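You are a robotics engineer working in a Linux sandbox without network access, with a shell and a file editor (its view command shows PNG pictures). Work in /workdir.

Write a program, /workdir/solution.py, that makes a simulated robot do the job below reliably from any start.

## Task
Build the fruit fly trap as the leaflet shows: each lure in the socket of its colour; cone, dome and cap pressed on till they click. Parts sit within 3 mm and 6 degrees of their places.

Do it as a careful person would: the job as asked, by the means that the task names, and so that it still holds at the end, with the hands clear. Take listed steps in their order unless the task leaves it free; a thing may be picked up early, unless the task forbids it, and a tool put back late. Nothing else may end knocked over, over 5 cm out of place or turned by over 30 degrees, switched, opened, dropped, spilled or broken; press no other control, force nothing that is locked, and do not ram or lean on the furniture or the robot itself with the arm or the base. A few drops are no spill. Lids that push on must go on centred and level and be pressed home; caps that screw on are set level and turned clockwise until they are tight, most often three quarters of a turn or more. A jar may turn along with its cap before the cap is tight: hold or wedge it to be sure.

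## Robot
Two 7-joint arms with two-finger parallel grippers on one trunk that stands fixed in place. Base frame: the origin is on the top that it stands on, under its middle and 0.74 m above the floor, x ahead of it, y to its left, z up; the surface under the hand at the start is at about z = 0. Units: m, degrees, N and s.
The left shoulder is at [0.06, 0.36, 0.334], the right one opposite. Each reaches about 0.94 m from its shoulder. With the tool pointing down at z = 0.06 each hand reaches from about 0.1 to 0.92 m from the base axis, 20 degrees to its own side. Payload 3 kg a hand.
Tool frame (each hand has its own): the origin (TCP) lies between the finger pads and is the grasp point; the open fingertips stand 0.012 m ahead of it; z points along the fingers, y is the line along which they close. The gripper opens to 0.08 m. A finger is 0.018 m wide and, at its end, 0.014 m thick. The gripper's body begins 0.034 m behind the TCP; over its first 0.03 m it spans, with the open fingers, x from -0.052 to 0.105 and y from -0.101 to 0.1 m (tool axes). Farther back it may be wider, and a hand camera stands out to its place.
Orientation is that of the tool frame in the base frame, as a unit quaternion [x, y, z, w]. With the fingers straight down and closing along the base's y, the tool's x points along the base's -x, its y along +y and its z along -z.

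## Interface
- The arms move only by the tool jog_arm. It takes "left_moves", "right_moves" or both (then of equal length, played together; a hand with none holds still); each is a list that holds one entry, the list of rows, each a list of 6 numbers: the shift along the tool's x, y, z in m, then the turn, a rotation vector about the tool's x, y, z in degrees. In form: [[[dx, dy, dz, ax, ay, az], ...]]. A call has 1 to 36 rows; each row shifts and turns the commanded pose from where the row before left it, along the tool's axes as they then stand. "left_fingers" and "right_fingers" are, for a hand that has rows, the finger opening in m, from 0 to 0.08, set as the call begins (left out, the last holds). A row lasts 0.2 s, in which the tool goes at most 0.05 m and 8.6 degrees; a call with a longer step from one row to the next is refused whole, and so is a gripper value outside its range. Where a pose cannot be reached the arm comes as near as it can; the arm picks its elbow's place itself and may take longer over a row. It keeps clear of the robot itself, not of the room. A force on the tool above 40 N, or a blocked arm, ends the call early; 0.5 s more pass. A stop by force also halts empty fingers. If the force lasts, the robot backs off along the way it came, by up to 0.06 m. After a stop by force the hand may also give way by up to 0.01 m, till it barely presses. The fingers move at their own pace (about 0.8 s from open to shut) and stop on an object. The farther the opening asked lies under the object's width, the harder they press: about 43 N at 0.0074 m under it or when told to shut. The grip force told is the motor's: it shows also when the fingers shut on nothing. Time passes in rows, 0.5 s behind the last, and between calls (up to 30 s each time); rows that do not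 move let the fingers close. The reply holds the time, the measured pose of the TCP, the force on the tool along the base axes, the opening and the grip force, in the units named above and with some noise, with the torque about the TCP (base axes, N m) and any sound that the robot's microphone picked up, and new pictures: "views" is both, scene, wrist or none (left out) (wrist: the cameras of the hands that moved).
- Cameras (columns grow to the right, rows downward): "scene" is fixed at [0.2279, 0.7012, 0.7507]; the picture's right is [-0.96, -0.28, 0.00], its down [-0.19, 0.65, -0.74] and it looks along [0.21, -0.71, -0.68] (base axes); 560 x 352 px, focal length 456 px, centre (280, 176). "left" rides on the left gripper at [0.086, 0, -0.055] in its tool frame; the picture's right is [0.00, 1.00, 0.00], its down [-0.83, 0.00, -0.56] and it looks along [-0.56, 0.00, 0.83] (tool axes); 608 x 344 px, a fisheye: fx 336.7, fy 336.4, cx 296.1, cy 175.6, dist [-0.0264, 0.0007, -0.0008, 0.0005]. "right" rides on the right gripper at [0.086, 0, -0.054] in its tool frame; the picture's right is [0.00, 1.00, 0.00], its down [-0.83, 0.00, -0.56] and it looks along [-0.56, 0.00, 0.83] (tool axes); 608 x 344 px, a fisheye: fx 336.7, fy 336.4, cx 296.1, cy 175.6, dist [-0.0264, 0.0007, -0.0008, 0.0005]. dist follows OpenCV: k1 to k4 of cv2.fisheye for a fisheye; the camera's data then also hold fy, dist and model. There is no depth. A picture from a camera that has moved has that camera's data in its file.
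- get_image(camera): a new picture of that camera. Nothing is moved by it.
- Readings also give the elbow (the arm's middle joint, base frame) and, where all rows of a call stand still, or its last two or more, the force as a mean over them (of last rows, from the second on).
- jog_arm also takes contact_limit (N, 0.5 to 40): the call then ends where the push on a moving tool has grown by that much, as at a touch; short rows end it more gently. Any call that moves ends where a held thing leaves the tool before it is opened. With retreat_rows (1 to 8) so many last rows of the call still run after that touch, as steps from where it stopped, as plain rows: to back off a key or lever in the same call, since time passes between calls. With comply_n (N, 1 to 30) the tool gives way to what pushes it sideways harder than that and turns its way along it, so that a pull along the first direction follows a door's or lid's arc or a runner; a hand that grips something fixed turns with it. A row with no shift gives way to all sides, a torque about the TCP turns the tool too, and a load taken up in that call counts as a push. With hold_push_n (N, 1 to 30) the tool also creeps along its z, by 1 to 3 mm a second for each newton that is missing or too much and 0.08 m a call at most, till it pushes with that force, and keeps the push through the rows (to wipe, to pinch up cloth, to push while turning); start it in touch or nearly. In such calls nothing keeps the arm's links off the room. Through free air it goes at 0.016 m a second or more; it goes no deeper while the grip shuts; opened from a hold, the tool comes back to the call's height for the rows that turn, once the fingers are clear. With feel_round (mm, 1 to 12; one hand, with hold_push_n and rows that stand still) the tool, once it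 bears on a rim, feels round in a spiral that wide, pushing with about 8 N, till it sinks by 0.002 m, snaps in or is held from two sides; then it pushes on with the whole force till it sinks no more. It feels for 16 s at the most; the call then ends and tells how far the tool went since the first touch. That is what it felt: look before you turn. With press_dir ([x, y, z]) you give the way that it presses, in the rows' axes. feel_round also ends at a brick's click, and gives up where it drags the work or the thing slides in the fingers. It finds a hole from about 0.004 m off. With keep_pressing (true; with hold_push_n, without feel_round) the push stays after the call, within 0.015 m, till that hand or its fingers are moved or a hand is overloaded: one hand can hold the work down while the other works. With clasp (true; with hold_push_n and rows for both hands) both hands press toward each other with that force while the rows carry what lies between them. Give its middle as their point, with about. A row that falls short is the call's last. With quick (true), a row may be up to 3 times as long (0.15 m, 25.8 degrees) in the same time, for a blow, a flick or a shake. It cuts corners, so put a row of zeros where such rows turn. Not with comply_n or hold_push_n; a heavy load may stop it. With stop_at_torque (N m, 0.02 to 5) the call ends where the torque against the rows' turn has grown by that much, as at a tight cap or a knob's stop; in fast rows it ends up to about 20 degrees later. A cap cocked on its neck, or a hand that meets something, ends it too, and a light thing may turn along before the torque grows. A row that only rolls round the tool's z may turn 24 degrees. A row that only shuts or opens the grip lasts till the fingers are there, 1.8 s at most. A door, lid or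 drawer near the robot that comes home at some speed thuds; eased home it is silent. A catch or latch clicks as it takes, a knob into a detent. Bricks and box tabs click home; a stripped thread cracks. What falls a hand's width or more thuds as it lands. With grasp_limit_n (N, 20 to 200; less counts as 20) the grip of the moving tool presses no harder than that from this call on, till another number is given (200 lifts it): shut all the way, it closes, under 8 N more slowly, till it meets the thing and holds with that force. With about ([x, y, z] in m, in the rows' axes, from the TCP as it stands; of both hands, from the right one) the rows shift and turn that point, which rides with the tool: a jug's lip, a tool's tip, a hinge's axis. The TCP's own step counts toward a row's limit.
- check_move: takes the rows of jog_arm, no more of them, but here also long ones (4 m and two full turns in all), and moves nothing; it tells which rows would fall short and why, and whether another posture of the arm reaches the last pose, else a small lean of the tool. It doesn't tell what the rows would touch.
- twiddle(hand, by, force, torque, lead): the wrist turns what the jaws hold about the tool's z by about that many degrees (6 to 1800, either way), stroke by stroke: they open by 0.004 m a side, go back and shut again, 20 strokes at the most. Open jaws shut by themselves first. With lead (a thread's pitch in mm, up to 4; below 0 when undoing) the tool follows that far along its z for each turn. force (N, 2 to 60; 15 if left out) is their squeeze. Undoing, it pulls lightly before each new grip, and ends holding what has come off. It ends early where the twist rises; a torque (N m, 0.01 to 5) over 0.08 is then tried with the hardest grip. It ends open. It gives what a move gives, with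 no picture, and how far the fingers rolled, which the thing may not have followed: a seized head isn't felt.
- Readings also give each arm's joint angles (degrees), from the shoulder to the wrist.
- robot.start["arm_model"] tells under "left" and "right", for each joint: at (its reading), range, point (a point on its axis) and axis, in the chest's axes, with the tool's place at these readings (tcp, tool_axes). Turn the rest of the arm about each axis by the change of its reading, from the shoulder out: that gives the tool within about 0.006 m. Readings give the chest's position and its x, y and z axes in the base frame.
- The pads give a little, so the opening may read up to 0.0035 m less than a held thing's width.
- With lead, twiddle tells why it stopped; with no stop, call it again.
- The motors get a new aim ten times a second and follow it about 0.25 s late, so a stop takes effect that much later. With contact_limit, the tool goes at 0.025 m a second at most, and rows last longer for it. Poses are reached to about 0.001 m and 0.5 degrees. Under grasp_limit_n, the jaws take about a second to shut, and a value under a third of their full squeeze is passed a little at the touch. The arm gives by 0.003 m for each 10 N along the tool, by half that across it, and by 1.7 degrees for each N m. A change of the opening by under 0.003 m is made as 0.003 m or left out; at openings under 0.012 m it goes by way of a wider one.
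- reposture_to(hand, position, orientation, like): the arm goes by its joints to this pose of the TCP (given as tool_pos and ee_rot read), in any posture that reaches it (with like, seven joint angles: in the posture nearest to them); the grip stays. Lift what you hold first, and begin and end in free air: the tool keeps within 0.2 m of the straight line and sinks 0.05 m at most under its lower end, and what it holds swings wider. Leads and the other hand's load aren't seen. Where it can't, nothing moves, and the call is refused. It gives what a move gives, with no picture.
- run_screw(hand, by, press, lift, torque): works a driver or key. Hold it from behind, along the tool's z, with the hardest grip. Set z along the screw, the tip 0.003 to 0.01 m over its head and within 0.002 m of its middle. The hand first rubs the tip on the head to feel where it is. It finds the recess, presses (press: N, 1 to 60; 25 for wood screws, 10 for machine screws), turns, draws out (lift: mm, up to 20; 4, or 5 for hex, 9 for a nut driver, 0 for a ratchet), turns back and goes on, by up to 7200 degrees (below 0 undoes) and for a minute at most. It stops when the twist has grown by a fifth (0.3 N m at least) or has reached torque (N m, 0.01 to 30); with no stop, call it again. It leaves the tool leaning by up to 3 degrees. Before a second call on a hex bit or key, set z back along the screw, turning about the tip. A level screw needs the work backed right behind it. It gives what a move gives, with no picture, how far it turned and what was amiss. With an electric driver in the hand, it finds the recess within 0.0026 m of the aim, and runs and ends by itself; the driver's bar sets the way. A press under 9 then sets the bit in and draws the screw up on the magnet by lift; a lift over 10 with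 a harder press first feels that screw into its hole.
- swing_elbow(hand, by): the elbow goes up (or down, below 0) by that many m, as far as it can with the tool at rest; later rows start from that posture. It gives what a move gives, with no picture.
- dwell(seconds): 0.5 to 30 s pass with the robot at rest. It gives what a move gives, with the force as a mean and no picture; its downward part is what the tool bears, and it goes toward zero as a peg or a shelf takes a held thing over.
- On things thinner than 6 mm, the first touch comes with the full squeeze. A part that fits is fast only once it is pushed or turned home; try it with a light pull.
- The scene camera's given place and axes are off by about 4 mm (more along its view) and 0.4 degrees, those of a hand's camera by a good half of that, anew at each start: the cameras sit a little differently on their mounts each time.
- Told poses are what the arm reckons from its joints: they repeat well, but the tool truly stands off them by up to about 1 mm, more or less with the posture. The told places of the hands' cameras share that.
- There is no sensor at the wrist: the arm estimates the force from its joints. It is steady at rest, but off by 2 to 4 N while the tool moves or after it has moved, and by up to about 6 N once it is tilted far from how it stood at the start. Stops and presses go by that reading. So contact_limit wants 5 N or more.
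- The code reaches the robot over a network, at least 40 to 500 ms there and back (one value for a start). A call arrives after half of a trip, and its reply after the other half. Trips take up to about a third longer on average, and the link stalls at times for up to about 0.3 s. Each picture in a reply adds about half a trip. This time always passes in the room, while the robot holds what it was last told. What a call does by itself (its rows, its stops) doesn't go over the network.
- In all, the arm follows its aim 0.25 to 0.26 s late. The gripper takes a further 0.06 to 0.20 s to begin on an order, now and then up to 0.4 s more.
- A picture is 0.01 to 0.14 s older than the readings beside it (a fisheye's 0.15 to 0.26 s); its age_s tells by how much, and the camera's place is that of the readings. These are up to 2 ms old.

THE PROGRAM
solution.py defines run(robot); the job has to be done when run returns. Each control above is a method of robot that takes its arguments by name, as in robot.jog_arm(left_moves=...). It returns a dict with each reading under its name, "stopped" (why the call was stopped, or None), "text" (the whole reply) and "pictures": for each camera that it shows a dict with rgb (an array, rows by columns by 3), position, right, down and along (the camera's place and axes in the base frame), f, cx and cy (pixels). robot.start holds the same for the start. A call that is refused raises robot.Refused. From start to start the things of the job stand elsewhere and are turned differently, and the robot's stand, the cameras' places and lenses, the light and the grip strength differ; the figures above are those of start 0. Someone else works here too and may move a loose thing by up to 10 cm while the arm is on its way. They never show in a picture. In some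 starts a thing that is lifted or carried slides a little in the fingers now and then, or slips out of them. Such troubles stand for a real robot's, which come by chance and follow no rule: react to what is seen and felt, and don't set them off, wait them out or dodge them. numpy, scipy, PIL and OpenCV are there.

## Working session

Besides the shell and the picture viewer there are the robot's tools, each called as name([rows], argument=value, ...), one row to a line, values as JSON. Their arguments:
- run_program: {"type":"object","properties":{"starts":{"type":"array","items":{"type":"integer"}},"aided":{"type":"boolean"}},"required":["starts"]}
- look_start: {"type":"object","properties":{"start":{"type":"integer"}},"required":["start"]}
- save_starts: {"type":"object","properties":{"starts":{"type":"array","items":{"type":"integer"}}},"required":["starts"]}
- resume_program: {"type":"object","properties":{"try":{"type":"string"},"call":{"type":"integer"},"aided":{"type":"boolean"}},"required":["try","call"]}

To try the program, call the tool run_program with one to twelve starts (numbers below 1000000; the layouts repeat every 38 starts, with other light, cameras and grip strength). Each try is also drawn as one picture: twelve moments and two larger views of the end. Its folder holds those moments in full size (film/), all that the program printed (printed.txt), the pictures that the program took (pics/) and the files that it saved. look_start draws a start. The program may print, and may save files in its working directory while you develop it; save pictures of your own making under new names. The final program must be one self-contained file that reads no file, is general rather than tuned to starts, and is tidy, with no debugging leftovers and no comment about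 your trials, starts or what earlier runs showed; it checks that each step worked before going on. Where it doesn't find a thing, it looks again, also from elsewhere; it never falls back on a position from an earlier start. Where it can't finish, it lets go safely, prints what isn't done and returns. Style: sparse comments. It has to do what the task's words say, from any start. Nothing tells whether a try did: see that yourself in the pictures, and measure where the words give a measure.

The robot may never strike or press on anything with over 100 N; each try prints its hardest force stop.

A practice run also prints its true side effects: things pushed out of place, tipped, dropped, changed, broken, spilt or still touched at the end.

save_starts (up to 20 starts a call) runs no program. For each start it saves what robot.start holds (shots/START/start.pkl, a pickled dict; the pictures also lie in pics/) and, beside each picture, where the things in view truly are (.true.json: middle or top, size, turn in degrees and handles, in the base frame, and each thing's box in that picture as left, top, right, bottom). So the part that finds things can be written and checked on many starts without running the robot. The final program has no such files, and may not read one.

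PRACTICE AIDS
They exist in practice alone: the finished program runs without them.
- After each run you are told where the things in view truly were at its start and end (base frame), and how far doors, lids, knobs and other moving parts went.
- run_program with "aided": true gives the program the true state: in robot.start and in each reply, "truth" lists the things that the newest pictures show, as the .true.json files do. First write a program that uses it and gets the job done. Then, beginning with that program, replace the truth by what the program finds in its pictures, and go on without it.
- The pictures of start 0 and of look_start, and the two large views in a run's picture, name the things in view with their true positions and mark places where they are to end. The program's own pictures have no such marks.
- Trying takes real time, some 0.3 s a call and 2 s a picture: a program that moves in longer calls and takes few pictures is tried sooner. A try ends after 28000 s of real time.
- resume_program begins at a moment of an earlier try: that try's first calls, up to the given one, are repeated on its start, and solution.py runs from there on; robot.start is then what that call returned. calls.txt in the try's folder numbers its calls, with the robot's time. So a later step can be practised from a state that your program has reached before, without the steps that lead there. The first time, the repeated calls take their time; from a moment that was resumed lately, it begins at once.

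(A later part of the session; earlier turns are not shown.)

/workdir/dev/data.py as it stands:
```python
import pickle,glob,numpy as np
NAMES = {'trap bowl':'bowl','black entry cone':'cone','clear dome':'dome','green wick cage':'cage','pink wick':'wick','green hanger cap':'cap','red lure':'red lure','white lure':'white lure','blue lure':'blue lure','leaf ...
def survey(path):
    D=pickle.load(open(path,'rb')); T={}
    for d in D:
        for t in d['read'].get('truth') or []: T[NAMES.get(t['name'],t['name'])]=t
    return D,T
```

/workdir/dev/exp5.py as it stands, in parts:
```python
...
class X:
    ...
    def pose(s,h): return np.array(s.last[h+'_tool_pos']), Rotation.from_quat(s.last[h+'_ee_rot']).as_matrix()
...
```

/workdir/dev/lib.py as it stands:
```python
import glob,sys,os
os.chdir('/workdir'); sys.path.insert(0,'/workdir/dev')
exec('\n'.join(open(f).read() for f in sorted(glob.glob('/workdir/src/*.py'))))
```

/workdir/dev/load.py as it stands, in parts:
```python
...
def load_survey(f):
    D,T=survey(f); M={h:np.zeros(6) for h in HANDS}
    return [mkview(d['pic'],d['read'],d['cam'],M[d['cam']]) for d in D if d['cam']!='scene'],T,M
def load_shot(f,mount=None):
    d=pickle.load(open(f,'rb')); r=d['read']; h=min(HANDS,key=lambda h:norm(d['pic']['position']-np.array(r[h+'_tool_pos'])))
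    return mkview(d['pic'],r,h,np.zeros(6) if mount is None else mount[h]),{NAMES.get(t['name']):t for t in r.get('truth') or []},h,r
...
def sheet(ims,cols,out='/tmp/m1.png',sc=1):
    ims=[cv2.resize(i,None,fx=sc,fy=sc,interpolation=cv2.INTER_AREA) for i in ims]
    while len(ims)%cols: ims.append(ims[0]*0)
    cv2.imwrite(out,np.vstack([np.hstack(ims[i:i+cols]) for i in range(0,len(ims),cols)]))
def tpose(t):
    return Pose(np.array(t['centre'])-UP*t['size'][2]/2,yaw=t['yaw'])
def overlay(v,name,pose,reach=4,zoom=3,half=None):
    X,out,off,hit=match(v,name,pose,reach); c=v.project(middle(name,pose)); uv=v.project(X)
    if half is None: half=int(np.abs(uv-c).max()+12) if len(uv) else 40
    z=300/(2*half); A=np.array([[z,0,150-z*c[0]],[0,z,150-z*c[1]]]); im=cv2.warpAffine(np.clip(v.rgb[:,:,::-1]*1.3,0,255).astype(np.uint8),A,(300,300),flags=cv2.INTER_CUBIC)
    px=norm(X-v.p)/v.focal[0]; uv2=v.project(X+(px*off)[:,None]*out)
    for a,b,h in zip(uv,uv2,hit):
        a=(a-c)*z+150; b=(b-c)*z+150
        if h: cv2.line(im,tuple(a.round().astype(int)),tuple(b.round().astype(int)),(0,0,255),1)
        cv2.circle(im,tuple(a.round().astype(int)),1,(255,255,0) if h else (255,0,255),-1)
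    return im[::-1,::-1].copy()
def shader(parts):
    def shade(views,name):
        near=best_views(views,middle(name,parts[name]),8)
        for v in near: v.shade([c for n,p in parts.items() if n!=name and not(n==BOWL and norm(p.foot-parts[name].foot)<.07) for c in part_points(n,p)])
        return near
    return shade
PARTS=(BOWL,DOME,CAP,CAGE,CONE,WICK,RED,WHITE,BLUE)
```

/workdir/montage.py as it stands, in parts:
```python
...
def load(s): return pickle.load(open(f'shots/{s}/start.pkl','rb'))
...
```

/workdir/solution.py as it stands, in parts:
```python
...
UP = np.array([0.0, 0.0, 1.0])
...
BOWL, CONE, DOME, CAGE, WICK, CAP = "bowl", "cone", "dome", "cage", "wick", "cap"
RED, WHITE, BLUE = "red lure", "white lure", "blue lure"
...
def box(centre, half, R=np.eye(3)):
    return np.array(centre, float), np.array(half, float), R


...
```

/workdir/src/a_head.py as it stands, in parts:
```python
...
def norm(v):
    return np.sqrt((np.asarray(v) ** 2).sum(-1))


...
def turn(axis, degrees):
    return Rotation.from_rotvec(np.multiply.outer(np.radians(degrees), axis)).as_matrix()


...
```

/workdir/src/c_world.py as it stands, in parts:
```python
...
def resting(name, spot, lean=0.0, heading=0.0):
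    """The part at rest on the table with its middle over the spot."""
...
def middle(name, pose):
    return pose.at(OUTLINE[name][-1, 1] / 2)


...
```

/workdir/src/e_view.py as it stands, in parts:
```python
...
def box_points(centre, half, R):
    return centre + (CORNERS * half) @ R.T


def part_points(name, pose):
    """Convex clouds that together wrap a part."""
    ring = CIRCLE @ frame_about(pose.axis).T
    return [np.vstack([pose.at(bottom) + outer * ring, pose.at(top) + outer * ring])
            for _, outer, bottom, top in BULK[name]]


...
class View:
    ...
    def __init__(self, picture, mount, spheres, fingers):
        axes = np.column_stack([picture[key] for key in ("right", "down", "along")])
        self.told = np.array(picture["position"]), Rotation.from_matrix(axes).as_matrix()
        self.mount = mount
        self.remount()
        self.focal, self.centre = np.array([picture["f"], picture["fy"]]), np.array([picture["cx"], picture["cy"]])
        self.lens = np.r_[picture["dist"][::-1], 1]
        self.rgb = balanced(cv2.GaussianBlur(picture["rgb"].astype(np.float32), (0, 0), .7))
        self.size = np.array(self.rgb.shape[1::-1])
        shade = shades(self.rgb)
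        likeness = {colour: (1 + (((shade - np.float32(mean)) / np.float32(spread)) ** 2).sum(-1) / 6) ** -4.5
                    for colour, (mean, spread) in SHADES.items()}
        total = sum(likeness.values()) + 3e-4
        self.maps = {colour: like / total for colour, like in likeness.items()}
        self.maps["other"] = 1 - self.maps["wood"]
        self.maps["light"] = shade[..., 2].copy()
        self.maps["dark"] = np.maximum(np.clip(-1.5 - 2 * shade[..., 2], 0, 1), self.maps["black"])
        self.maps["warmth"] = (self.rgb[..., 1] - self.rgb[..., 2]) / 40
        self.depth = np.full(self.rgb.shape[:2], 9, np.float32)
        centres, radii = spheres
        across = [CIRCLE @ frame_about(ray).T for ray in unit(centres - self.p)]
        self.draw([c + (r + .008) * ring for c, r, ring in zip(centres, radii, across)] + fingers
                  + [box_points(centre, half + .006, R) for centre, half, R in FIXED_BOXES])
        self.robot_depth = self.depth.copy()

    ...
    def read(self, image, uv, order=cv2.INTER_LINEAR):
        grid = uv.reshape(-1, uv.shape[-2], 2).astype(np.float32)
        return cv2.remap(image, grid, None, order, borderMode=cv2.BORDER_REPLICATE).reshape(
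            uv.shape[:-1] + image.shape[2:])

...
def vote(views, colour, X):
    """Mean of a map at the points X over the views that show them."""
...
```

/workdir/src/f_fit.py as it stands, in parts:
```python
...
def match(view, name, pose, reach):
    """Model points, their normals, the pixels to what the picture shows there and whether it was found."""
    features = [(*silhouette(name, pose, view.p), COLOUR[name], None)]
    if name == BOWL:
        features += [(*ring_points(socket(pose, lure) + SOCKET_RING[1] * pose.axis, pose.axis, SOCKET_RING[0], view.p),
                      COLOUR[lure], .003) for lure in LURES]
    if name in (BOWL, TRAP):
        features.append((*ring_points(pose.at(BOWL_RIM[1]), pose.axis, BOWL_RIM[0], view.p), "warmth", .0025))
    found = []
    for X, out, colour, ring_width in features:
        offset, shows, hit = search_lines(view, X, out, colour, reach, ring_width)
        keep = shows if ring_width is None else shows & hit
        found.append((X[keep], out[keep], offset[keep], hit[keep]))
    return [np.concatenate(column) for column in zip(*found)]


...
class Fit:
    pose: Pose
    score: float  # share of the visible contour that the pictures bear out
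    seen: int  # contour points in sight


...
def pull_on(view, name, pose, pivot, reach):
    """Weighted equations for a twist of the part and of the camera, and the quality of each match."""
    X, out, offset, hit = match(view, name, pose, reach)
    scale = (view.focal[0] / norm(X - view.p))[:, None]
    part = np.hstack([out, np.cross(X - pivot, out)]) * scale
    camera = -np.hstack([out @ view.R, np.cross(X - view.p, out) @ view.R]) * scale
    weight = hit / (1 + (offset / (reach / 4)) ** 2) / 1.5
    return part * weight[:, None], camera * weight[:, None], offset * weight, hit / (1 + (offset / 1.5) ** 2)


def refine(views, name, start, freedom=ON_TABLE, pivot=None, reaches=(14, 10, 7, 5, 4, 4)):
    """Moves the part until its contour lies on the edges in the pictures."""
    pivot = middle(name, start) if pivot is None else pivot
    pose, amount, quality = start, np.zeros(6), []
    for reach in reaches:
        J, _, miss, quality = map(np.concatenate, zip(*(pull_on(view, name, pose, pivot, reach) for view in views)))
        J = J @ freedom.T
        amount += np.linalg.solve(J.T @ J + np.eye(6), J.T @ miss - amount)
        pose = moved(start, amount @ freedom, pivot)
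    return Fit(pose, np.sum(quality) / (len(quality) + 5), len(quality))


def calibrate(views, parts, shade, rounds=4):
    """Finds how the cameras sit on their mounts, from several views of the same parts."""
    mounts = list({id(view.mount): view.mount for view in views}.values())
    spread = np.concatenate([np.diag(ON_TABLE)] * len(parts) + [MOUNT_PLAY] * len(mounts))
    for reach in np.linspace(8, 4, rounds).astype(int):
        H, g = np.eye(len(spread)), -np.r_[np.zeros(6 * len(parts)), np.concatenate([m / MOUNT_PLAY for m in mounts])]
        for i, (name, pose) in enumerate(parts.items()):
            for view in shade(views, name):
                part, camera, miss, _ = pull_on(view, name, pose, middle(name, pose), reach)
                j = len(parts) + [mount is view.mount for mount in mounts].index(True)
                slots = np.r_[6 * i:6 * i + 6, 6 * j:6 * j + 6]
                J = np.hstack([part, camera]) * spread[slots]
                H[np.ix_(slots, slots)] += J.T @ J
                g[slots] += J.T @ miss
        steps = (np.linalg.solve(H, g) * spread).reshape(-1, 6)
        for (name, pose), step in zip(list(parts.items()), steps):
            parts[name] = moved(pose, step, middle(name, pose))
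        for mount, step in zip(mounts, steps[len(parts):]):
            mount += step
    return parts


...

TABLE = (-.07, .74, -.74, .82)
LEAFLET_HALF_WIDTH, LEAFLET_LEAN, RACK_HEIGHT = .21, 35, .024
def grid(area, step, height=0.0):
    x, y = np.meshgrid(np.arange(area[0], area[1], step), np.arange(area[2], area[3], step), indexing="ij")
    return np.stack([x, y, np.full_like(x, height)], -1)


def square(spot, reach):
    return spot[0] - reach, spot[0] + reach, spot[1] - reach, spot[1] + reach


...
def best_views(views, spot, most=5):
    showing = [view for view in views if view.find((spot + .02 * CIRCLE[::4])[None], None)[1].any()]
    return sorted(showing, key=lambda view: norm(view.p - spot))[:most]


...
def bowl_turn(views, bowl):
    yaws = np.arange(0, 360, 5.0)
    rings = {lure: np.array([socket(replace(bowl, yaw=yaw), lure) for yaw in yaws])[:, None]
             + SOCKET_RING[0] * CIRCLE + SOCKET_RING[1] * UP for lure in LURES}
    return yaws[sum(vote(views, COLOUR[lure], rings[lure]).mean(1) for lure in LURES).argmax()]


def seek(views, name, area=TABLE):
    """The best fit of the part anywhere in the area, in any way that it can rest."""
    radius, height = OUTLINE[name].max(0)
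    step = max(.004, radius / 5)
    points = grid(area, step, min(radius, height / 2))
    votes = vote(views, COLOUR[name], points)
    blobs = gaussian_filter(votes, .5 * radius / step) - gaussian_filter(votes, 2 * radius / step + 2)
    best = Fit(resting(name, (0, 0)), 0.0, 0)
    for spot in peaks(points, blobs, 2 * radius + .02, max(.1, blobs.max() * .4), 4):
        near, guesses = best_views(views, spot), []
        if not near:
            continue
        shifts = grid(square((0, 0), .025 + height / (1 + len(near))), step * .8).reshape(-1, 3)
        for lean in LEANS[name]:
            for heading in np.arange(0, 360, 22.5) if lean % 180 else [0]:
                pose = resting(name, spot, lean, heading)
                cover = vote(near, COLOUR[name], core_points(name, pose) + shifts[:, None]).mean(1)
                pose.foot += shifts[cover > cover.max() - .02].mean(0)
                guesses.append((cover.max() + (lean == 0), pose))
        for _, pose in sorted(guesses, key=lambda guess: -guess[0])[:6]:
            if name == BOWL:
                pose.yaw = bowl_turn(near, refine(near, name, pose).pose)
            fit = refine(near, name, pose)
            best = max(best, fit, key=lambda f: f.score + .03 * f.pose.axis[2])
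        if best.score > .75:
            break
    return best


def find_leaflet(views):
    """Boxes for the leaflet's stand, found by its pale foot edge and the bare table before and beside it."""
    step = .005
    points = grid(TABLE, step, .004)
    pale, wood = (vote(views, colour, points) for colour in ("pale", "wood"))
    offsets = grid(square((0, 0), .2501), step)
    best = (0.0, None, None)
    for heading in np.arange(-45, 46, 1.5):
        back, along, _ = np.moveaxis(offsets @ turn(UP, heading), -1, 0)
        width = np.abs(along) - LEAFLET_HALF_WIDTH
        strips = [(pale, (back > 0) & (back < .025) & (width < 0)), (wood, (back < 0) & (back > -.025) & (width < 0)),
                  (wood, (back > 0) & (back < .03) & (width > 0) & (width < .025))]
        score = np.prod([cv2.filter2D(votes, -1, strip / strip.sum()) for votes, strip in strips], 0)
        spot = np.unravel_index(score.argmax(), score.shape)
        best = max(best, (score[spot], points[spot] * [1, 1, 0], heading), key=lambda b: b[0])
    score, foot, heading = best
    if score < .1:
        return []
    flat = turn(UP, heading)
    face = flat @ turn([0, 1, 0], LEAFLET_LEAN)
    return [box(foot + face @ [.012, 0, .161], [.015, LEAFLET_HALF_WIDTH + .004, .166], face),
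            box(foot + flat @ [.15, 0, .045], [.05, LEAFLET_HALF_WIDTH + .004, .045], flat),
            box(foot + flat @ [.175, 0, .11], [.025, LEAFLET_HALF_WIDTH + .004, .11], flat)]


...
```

View /tmp/m1.png

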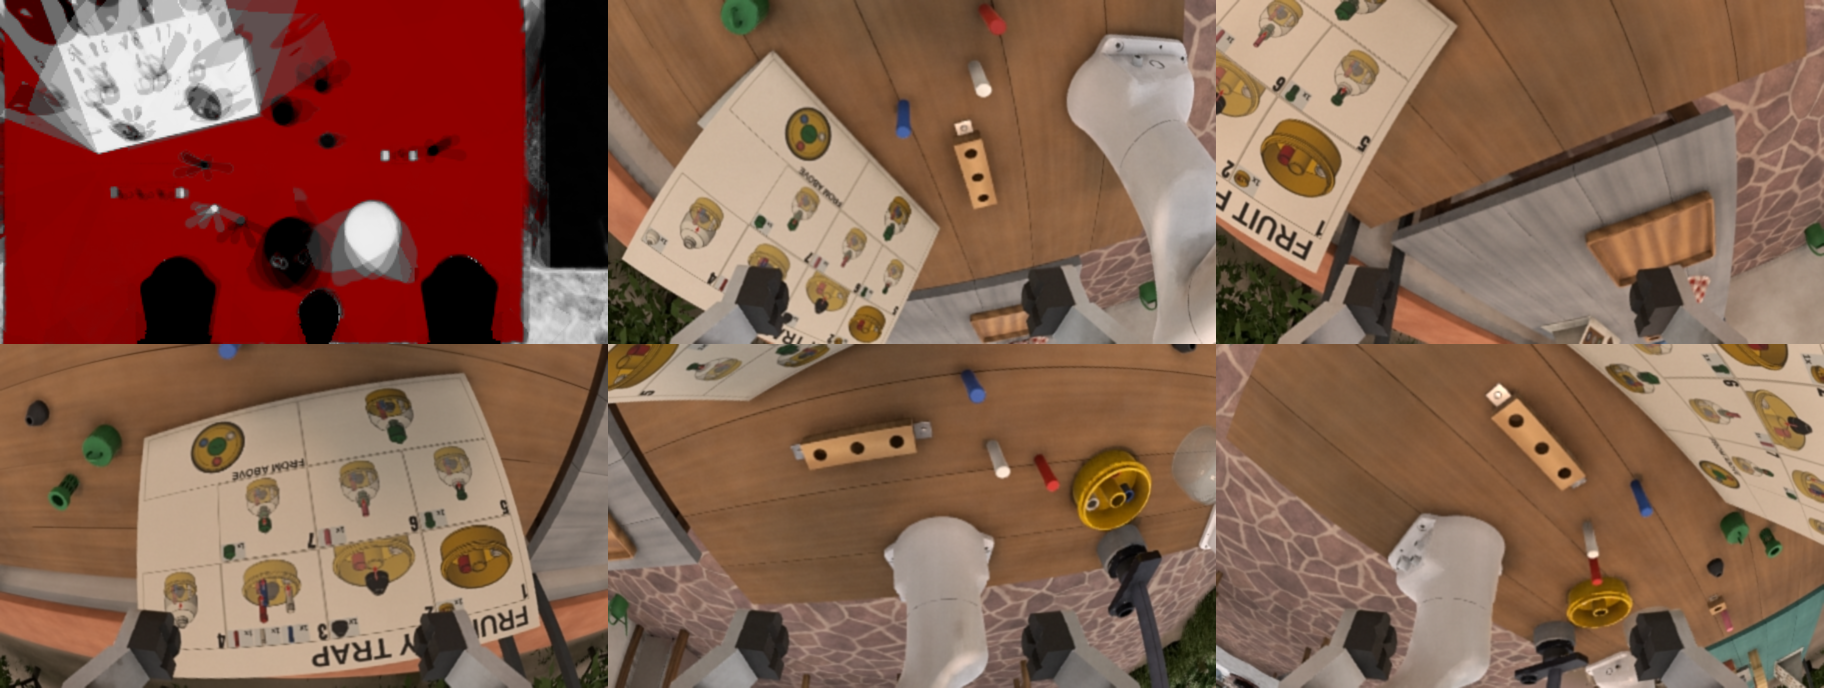

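```bash
cd /workdir; python - <<'E'
s=open('src/f_fit.py').read()
s=s.replace('''    pale, wood = (vote(views, colour, points) for colour in ("pale", "wood"))
    offsets = grid(square((0, 0), .2501), step)''','''    pale, wood = vote(views, "pale", points) ** 3, vote(views, "wood", points)
    offsets = grid(square((0, 0), .2501), step)''')
s=s.replace('''(wood, (back > 0) & (back < .03) & (width > 0) & (width < .025))]''','''(1 - pale, (back > 0) & (back < .015) & (width > 0) & (width < .025))]''')
s=s.replace("TABLE = (-.07, .74, -.74, .82)","TABLE = (-.12, .74, -.8, .84)")
open('src/f_fit.py','w').write(s)
E
cat > dev/t.py <<'E'
exec(open('/workdir/dev/load.py').read())
import time
for f in sorted(glob.glob('runs/008_*/survey.pkl')):
    V,T,M=load_survey(f); t=time.time(); L=find_leaflet(V); c,h,R=L[0]; foot=c-R@[.012,0,.161]; hd=np.degrees(np.arctan2(-R[0,1],R[1,1]))
    tl=T['leaflet']; e=turn(UP,tl['yaw']+90).T@(foot-np.array(tl['centre']))
    P={}; S={}
    for n in PARTS:
        for v in V: v.shade([box_points(*b) for b in L]+[c for m,p in P.items() for c in part_points(m,p)])
        ft=seek(V,n); P[n]=ft.pose; S[n]=ft.score
    P=calibrate(V,P,shader(P),5)
    print(f[9:16],(e[:2]*1000).round(),(hd-tl['yaw']-90).round(1),'%.0fs'%(time.time()-t),' '.join('%s %.2f %.1f%s'%(n[:4],S[n],norm((middle(n,P[n])-T[n]['centre'])[:2])*1000,'' if P[n].axis[2]>.99 else ' TILT') for n in P),'yaw %.1f'%((P[BOWL].yaw-T[BOWL]['yaw']+180)%360-180))
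E
python dev/t.py
```

```text
start1/ [-98.  -4.] 0.0 11s bowl 0.24 7.9 dome 0.76 0.3 cap 0.61 0.5 cage 0.52 0.8 cone 0.63 0.3 wick 0.75 1.1 red  0.74 0.7 whit 0.84 0.8 blue 0.65 0.7 yaw 14.7
start15 [-99.   5.] -0.5 11s bowl 0.63 0.5 dome 0.61 1.0 cap 0.70 0.9 cage 0.62 0.4 cone 0.72 0.9 wick 0.60 0.3 red  0.53 1.4 whit 0.63 466.1 TILT blue 0.56 1.3 yaw 1.6
start17 [-97.   0.] -0.5 10s bowl 0.54 0.1 dome 0.63 1.0 cap 0.68 0.9 cage 0.67 0.3 cone 0.58 0.5 wick 0.70 0.9 red  0.82 0.5 whit 0.52 593.4 TILT blue 0.76 0.8 yaw 0.3
start18 [-96.  -2.] 0.0 11s bowl 0.47 0.6 dome 0.68 1.2 cap 0.67 0.7 cage 0.81 0.9 cone 0.57 733.9 TILT wick 0.77 1.0 red  0.64 0.1 whit 0.68 326.0 TILT blue 0.61 0.6 yaw 0.1
start27 [-97.   4.] -1.0 10s bowl 0.58 0.9 dome 0.68 0.3 cap 0.55 0.9 cage 0.60 0.6 cone 0.67 0.4 wick 0.58 0.7 red  0.83 0.8 whit 0.83 0.6 blue 0.77 0.4 yaw 0.1
start3/ [-98.  -1.] 0.5 12s bowl 0.52 0.7 dome 0.63 0.5 cap 0.62 0.3 cage 0.57 1.1 cone 0.60 0.8 wick 0.61 0.8 red  0.73 0.9 whit 0.72 0.4 blue 0.76 0.9 yaw -0.9
start31 [-99.  -4.] -0.5 11s bowl 0.58 1.0 dome 0.74 1.1 cap 0.82 0.3 cage 0.73 1.0 cone 0.73 0.9 wick 0.80 0.3 red  0.82 1.1 whit 0.89 0.5 blue 0.77 0.6 yaw 0.4
start34 [-97.  -0.] 0.5 9s bowl 0.72 0.9 dome 0.76 0.7 cap 0.81 0.9 cage 0.72 0.5 cone 0.72 0.4 wick 0.72 0.7 red  0.76 1.6 TILT whit 0.74 1.2 blue 0.80 1.3 yaw -0.4
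start35 [-100.    6.] -1.0 11s bowl 0.48 1.3 dome 0.63 1.7 cap 0.66 1.2 cage 0.66 0.5 cone 0.43 1.3 wick 0.77 1.3 red  0.74 1.5 whit 0.78 0.9 blue 0.78 0.7 yaw 1.5
start4/ [-97.  -1.] -0.5 13s bowl 0.63 2.0 dome 0.64 2.3 cap 0.60 1.5 cage 0.68 0.8 cone 0.61 1.6 wick 0.77 2.1 red  0.70 0.7 whit 0.52 1.2 blue 0.61 1.4 yaw 23.9
start8/ [-97.  -2.] -0.5 11s bowl 0.61 0.6 dome 0.83 0.7 cap 0.63 0.5 cage 0.88 0.7 cone 0.64 0.3 wick 0.58 0.7 red  0.60 0.8 whit 0.68 0.1 blue 0.63 0.7 yaw 0.8
start9/ [-99.   1.] 0.0 10s bowl 0.70 0.4 dome 0.74 0.1 cap 0.73 0.2 cage 0.84 0.4 cone 0.63 0.5 wick 0.89 0.9 red  0.82 0.3 whit 0.68 0.5 blue 0.79 0.4 yaw 1.9
```

```bash
cd /workdir; python - <<'E'
s=open('src/f_fit.py').read()
s=s.replace("    if name == BOWL:\n        features +=","    if name == BOWL and reach < 8:\n        features +=")
s=s.replace("    if name in (BOWL, TRAP):\n        features.append","    if name in (BOWL, TRAP) and reach < 8:\n        features.append")
s=s.replace('''                pose.yaw = bowl_turn(near, refine(near, name, pose).pose)
''','''                pose = refine(near, name, pose, reaches=(24, 16, 10, 8)).pose
                pose.yaw = bowl_turn(near, pose)
''')
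open('src/f_fit.py','w').write(s)
E
cat > dev/t2.py <<'E'
exec(open('/workdir/dev/load.py').read())
ims=[]
for s,n in ((15,WHITE),(17,WHITE),(18,WHITE),(18,CONE),(4,BOWL),(1,BOWL)):
    V,T,M=load_survey(f'runs/008_start{s}/survey.pkl'); L=find_leaflet(V); P={m:tpose(T[m]) for m in PARTS[:PARTS.index(n)]}
    for v in V: v.shade([box_points(*b) for b in L]+[c for m,p in P.items() for c in part_points(m,p)])
    ft=seek(V,n); near=best_views(V,ft.pose.foot); tr=refine(best_views(V,tpose(T[n]).foot),n,tpose(T[n]))
    print(s,n,ft,'true',round(tr.score,2),tr.seen,T[n]['yaw'])
    ims+=([overlay(v,n,ft.pose,half=70) for v in near]+[np.zeros((300,300,3),np.uint8)]*3)[:3]
sheet(ims,6)
E
python dev/t2.py
```

```text
15 white lure Fit(pose=Pose(foot=array([0.60433321, 0.28600297, 0.00771385]), axis=array([-0.99869435,  0.04801043,  0.01745241]), yaw=np.float64(19.747727829232616)), score=np.float64(0.6333196635287531), seen=36) true 0.49 426 103.0
17 white lure Fit(pose=Pose(foot=array([ 0.55100609, -0.20727819,  0.00771385]), axis=array([ 0.9977889 , -0.06413058,  0.01745241]), yaw=np.float64(-26.17749554455777)), score=np.float64(0.5229119653047188), seen=78) true 0.71 453 -1.0
18 white lure Fit(pose=Pose(foot=array([0.50454356, 0.05866503, 0.00771385]), axis=array([0.99014144, 0.13897968, 0.01745241]), yaw=np.float64(-14.509966131436903)), score=np.float64(0.6766638039516988), seen=52) true 0.62 434 74.0
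18 cone Fit(pose=Pose(foot=array([0.74989353, 0.81407402, 0.0187    ]), axis=array([ 7.07885556e-01, -7.06327148e-01,  2.22044605e-16]), yaw=np.float64(0.06313769530192556)), score=np.float64(0.5676156693374546), seen=130) true 0.42 327 158.0
4 bowl Fit(pose=Pose(foot=array([ 0.53210012, -0.20292728,  0.        ]), axis=array([0., 0., 1.]), yaw=np.float64(33.70981905873556)), score=np.float64(0.6813906672861156), seen=1054) true 0.68 1054 35.0
1 bowl Fit(pose=Pose(foot=array([3.61849851e-01, 2.00126903e-01, 3.46944695e-18]), axis=array([0., 0., 1.]), yaw=np.float64(294.33759287880974)), score=np.float64(0.622889285978054), seen=1128) true 0.62 1129 -63.0
```

View /tmp/m1.png

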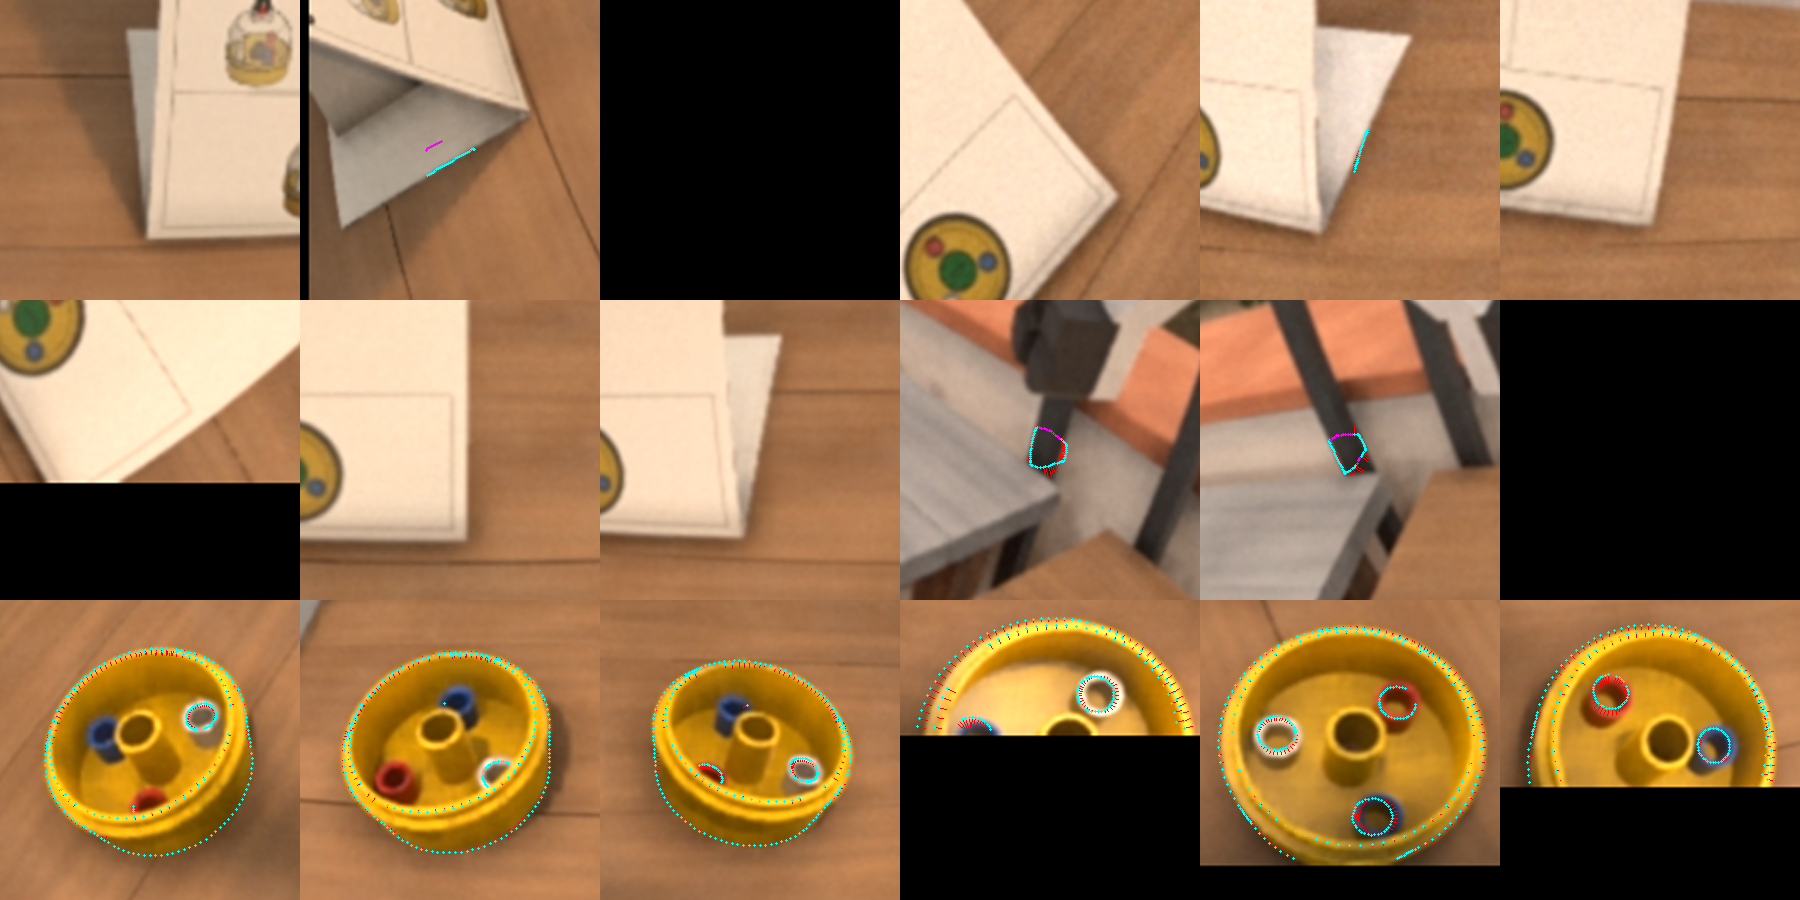

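```bash
cd /workdir; python - <<'E'
s=open('src/e_view.py').read()
s=s.replace('''        self.maps["warmth"] = (self.rgb[..., 1] - self.rgb[..., 2]) / 40
''','''        red, green, blue = cv2.split(self.rgb)
        self.maps.update({BOWL: (green - blue) / 40, RED: (red - green) / 55, BLUE: (blue - red) / 45, WHITE: blue / 80})
''')
open('src/e_view.py','w').write(s)
s=open('src/f_fit.py').read()
s=s.replace('COLOUR[lure], .003) for lure','lure, .003) for lure').replace('"warmth", .0025','BOWL, .0025')
s=s.replace('''        keep = shows if ring_width is None else shows & hit
        found.append((X[keep], out[keep], offset[keep], hit[keep]))''','''        counts = np.where(shows, 1.0, .1) if ring_width is None else shows * hit * 1.0
        found.append((X, out, offset, shows & hit, counts))''')
s=s.replace('''    """Model points, their normals, the pixels to what the picture shows there and whether it was found."""''','''    """Model points, their normals, the pixels to their match, whether they have one, and how much they count."""''')
s=s.replace("X, out, offset, hit = match(","X, out, offset, hit, counts = match(")
s=s.replace("offset * weight, hit / (1 + (offset / 1.5) ** 2)","offset * weight, np.column_stack(\n        [hit / (1 + (offset / 2) ** 2), counts])")
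s=s.replace("    return Fit(pose, np.sum(quality) / (len(quality) + 5), len(quality))","    borne_out, points = quality.sum(0)\n    return Fit(pose, borne_out / (points + 5))")
s=s.replace("    seen: int  # contour points in sight\n","").replace("Fit(resting(name, (0, 0)), 0.0, 0)","Fit(resting(name, (0, 0)), 0.0)")
s=s.replace("part, camera, miss, _ = pull_on","part, camera, miss, _ = pull_on")
s=s.replace('''    best = Fit(resting''','''    blobs *= np.minimum(1, gaussian_filter(vote(views, "wood", points), 2 * radius / step + 2) / .35) ** 2
    best = Fit(resting''')
s=s.replace('''            box(foot + flat @ [.15, 0, .045]''','''            box(foot + flat @ [.1, 0, 0], [.1, LEAFLET_HALF_WIDTH + .006, .004], flat),
            box(foot + flat @ [.15, 0, .045]''')
open('src/f_fit.py','w').write(s)
s=open('dev/load.py').read()
s=s.replace("X,out,off,hit=match(v,name,pose,reach);","X,out,off,hit,cn=match(v,name,pose,reach); X,out,off,hit=(a[cn>.5] for a in (X,out,off,hit));")
open('dev/load.py','w').write(s)
s=open('dev/t.py').read()
s=s.replace('''    P=calibrate(V,P,shader(P),5)
''','''        if n==BLUE: P=calibrate(V,P,shader(P),4)
    P=calibrate(V,P,shader(P),2); S={n:refine(shader(P)(V,n),n,P[n],reaches=(4,)).score for n in P}
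''').replace("for n in PARTS:","for n in (BOWL,DOME,CAP,CAGE,WICK,RED,BLUE,CONE,WHITE):")
open('dev/t.py','w').write(s)
E
python dev/t.py; cp dev/t.py dev/tsurvey.py
cat > dev/t2.py <<'E'
exec(open('/workdir/dev/load.py').read())
ims=[]
M={'left':np.array([ 0.5,2.,-5.6,-1.6,1.3,-2.4])/1000,'right':np.array([1.,3.7,3.1,3.1,1.8,-3.1])/1000}
for f,n in [('cone_over',BOWL),('cone_near',BOWL),('red lure_near',BOWL),('white lure_near',BOWL),('blue lure_near',BOWL),('dome_over',BOWL),('dome_near',BOWL),('dome_done',TRAP),('../007_start7/wick_near',TRAP),('dome_hover2',DOME),('dome_grip',DOME),('cone_grip',CONE),('white lure_grip',WHITE),('../007_start7/cap_grip',CAP),('../007_start7/cage_grip',CAGE),('../007_start7/wick_grip',WICK),('cone_hover2',CONE),('../007_start7/cap_over',TRAP)]:
    v,T,h,r=load_shot(f'runs/006_start7/{f}.pkl',M); t=T[BOWL if n==TRAP else n]; held=f.split('/')[-1].split('_')[0]
    if n in (BOWL,TRAP) and 'done' not in f: v.shade(part_points(held,tpose(T[held])))
    ft=refine([v],n,tpose(t)); print(f,h,'%.2f'%ft.score,((ft.pose.foot-tpose(t).foot)[:2]*1000).round(1),round(ft.pose.yaw-t['yaw'],1)); ims.append(overlay(v,n,ft.pose))
sheet(ims,6)
E
python dev/t2.py
```

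```text
start1/ [-98.  -4.] 0.0 10s bowl 0.88 0.7 dome 0.81 0.4 cap 0.93 0.6 cage 0.88 0.8 wick 0.91 1.1 red  0.91 0.7 blue 0.92 0.7 cone 0.85 0.4 whit 0.91 0.8 yaw 0.1
start15 [-99.   5.] -0.5 11s bowl 0.83 0.6 dome 0.87 1.0 cap 0.93 1.0 cage 0.88 0.3 wick 0.94 0.3 red  0.90 1.4 blue 0.94 1.3 cone 0.89 0.9 whit 0.90 0.8 yaw 0.8
start17 [-97.   0.] -0.5 11s bowl 0.88 0.2 dome 0.86 1.0 cap 0.90 0.9 cage 0.89 0.3 wick 0.93 0.9 red  0.92 0.6 blue 0.93 0.7 cone 0.84 0.5 whit 0.91 0.4 yaw 0.5
start18 [-96.  -2.] 0.0 11s bowl 0.84 0.5 dome 0.88 1.2 cap 0.90 0.6 cage 0.90 0.9 wick 0.93 1.0 red  0.91 0.1 blue 0.91 0.6 cone 0.79 0.5 whit 0.90 0.1 yaw -0.0
start27 [-97.   4.] -1.0 10s bowl 0.87 1.0 dome 0.88 0.3 cap 0.91 0.9 cage 0.91 0.5 wick 0.93 0.7 red  0.92 0.8 blue 0.90 0.3 cone 0.84 0.4 whit 0.93 0.6 yaw -0.1
start3/ [-98.  -1.] 0.5 10s bowl 0.83 0.6 dome 0.82 0.4 cap 0.90 0.3 cage 0.89 1.1 wick 0.91 0.8 red  0.95 0.9 blue 0.94 0.9 cone 0.85 0.8 whit 0.94 0.4 yaw -0.3
start31 [-99.  -4.] -0.5 9s bowl 0.85 1.1 dome 0.78 1.0 cap 0.92 0.3 cage 0.89 1.0 wick 0.93 0.3 red  0.92 1.0 blue 0.91 0.6 cone 0.83 0.9 whit 0.93 0.5 yaw 0.2
start34 [-97.  -0.] 0.5 9s bowl 0.87 0.9 dome 0.87 0.8 cap 0.91 0.9 cage 0.91 0.5 wick 0.92 0.7 red  0.86 1.6 TILT blue 0.92 1.3 cone 0.84 0.4 whit 0.93 1.2 yaw -0.1
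start35 [-100.    6.] -1.0 11s bowl 0.81 1.6 dome 0.85 1.7 cap 0.87 1.2 cage 0.87 0.5 wick 0.92 1.3 red  0.92 1.5 blue 0.92 0.7 cone 0.79 1.2 whit 0.89 0.9 yaw -0.5
start4/ [-97.  -1.] -0.5 11s bowl 0.84 2.0 dome 0.77 2.4 cap 0.91 1.5 cage 0.88 0.8 wick 0.92 2.1 red  0.92 0.7 blue 0.91 1.3 cone 0.88 1.5 whit 0.92 1.2 yaw -0.7
start8/ [-97.  -2.] -0.5 9s bowl 0.84 0.7 dome 0.84 0.7 cap 0.90 0.5 cage 0.88 0.7 wick 0.90 0.7 red  0.91 0.8 blue 0.91 0.7 cone 0.82 0.3 whit 0.89 0.1 yaw 0.4
start9/ [-99.   1.] 0.0 9s bowl 0.82 0.5 dome 0.83 0.1 cap 0.93 0.2 cage 0.89 0.4 wick 0.93 0.9 red  0.93 0.3 blue 0.93 0.4 cone 0.82 0.5 whit 0.93 0.6 yaw 0.7
cone_over left 0.87 [-0.4  0.8] -0.1
cone_near left 0.84 [-0.3  0.6] -0.0
red lure_near left 0.86 [-0.5  0.8] 0.4
white lure_near left 0.87 [-0.3  0.1] 0.4
blue lure_near right 0.83 [0.1 0.5] 0.0
dome_over right 0.52 [1.1 0.3] -0.0
dome_near right 0.56 [ 1.  -0.1] 0.0
dome_done right 0.79 [ 1.1 -0.4] 0.0
../007_start7/wick_near left 0.73 [-0.4  0.2] 0.0
dome_hover2 right 0.76 [-1.3 -1.5] 0.0
dome_grip right 0.43 [-0.4 -0.3] -0.0
cone_grip left 0.67 [-0.5  0.5] 0.0
white lure_grip left 0.66 [0.1 0.2] 0.0
../007_start7/cap_grip left 0.68 [-0.1 -0.5] -0.0
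../007_start7/cage_grip right 0.64 [ 1.7 -0.8] 0.0
../007_start7/wick_grip left 0.49 [-0.9 -1. ] 0.0
cone_hover2 left 0.77 [-0.4 -0.1] 0.0
../007_start7/cap_over left 0.81 [-0.9  0.8] 0.0
```

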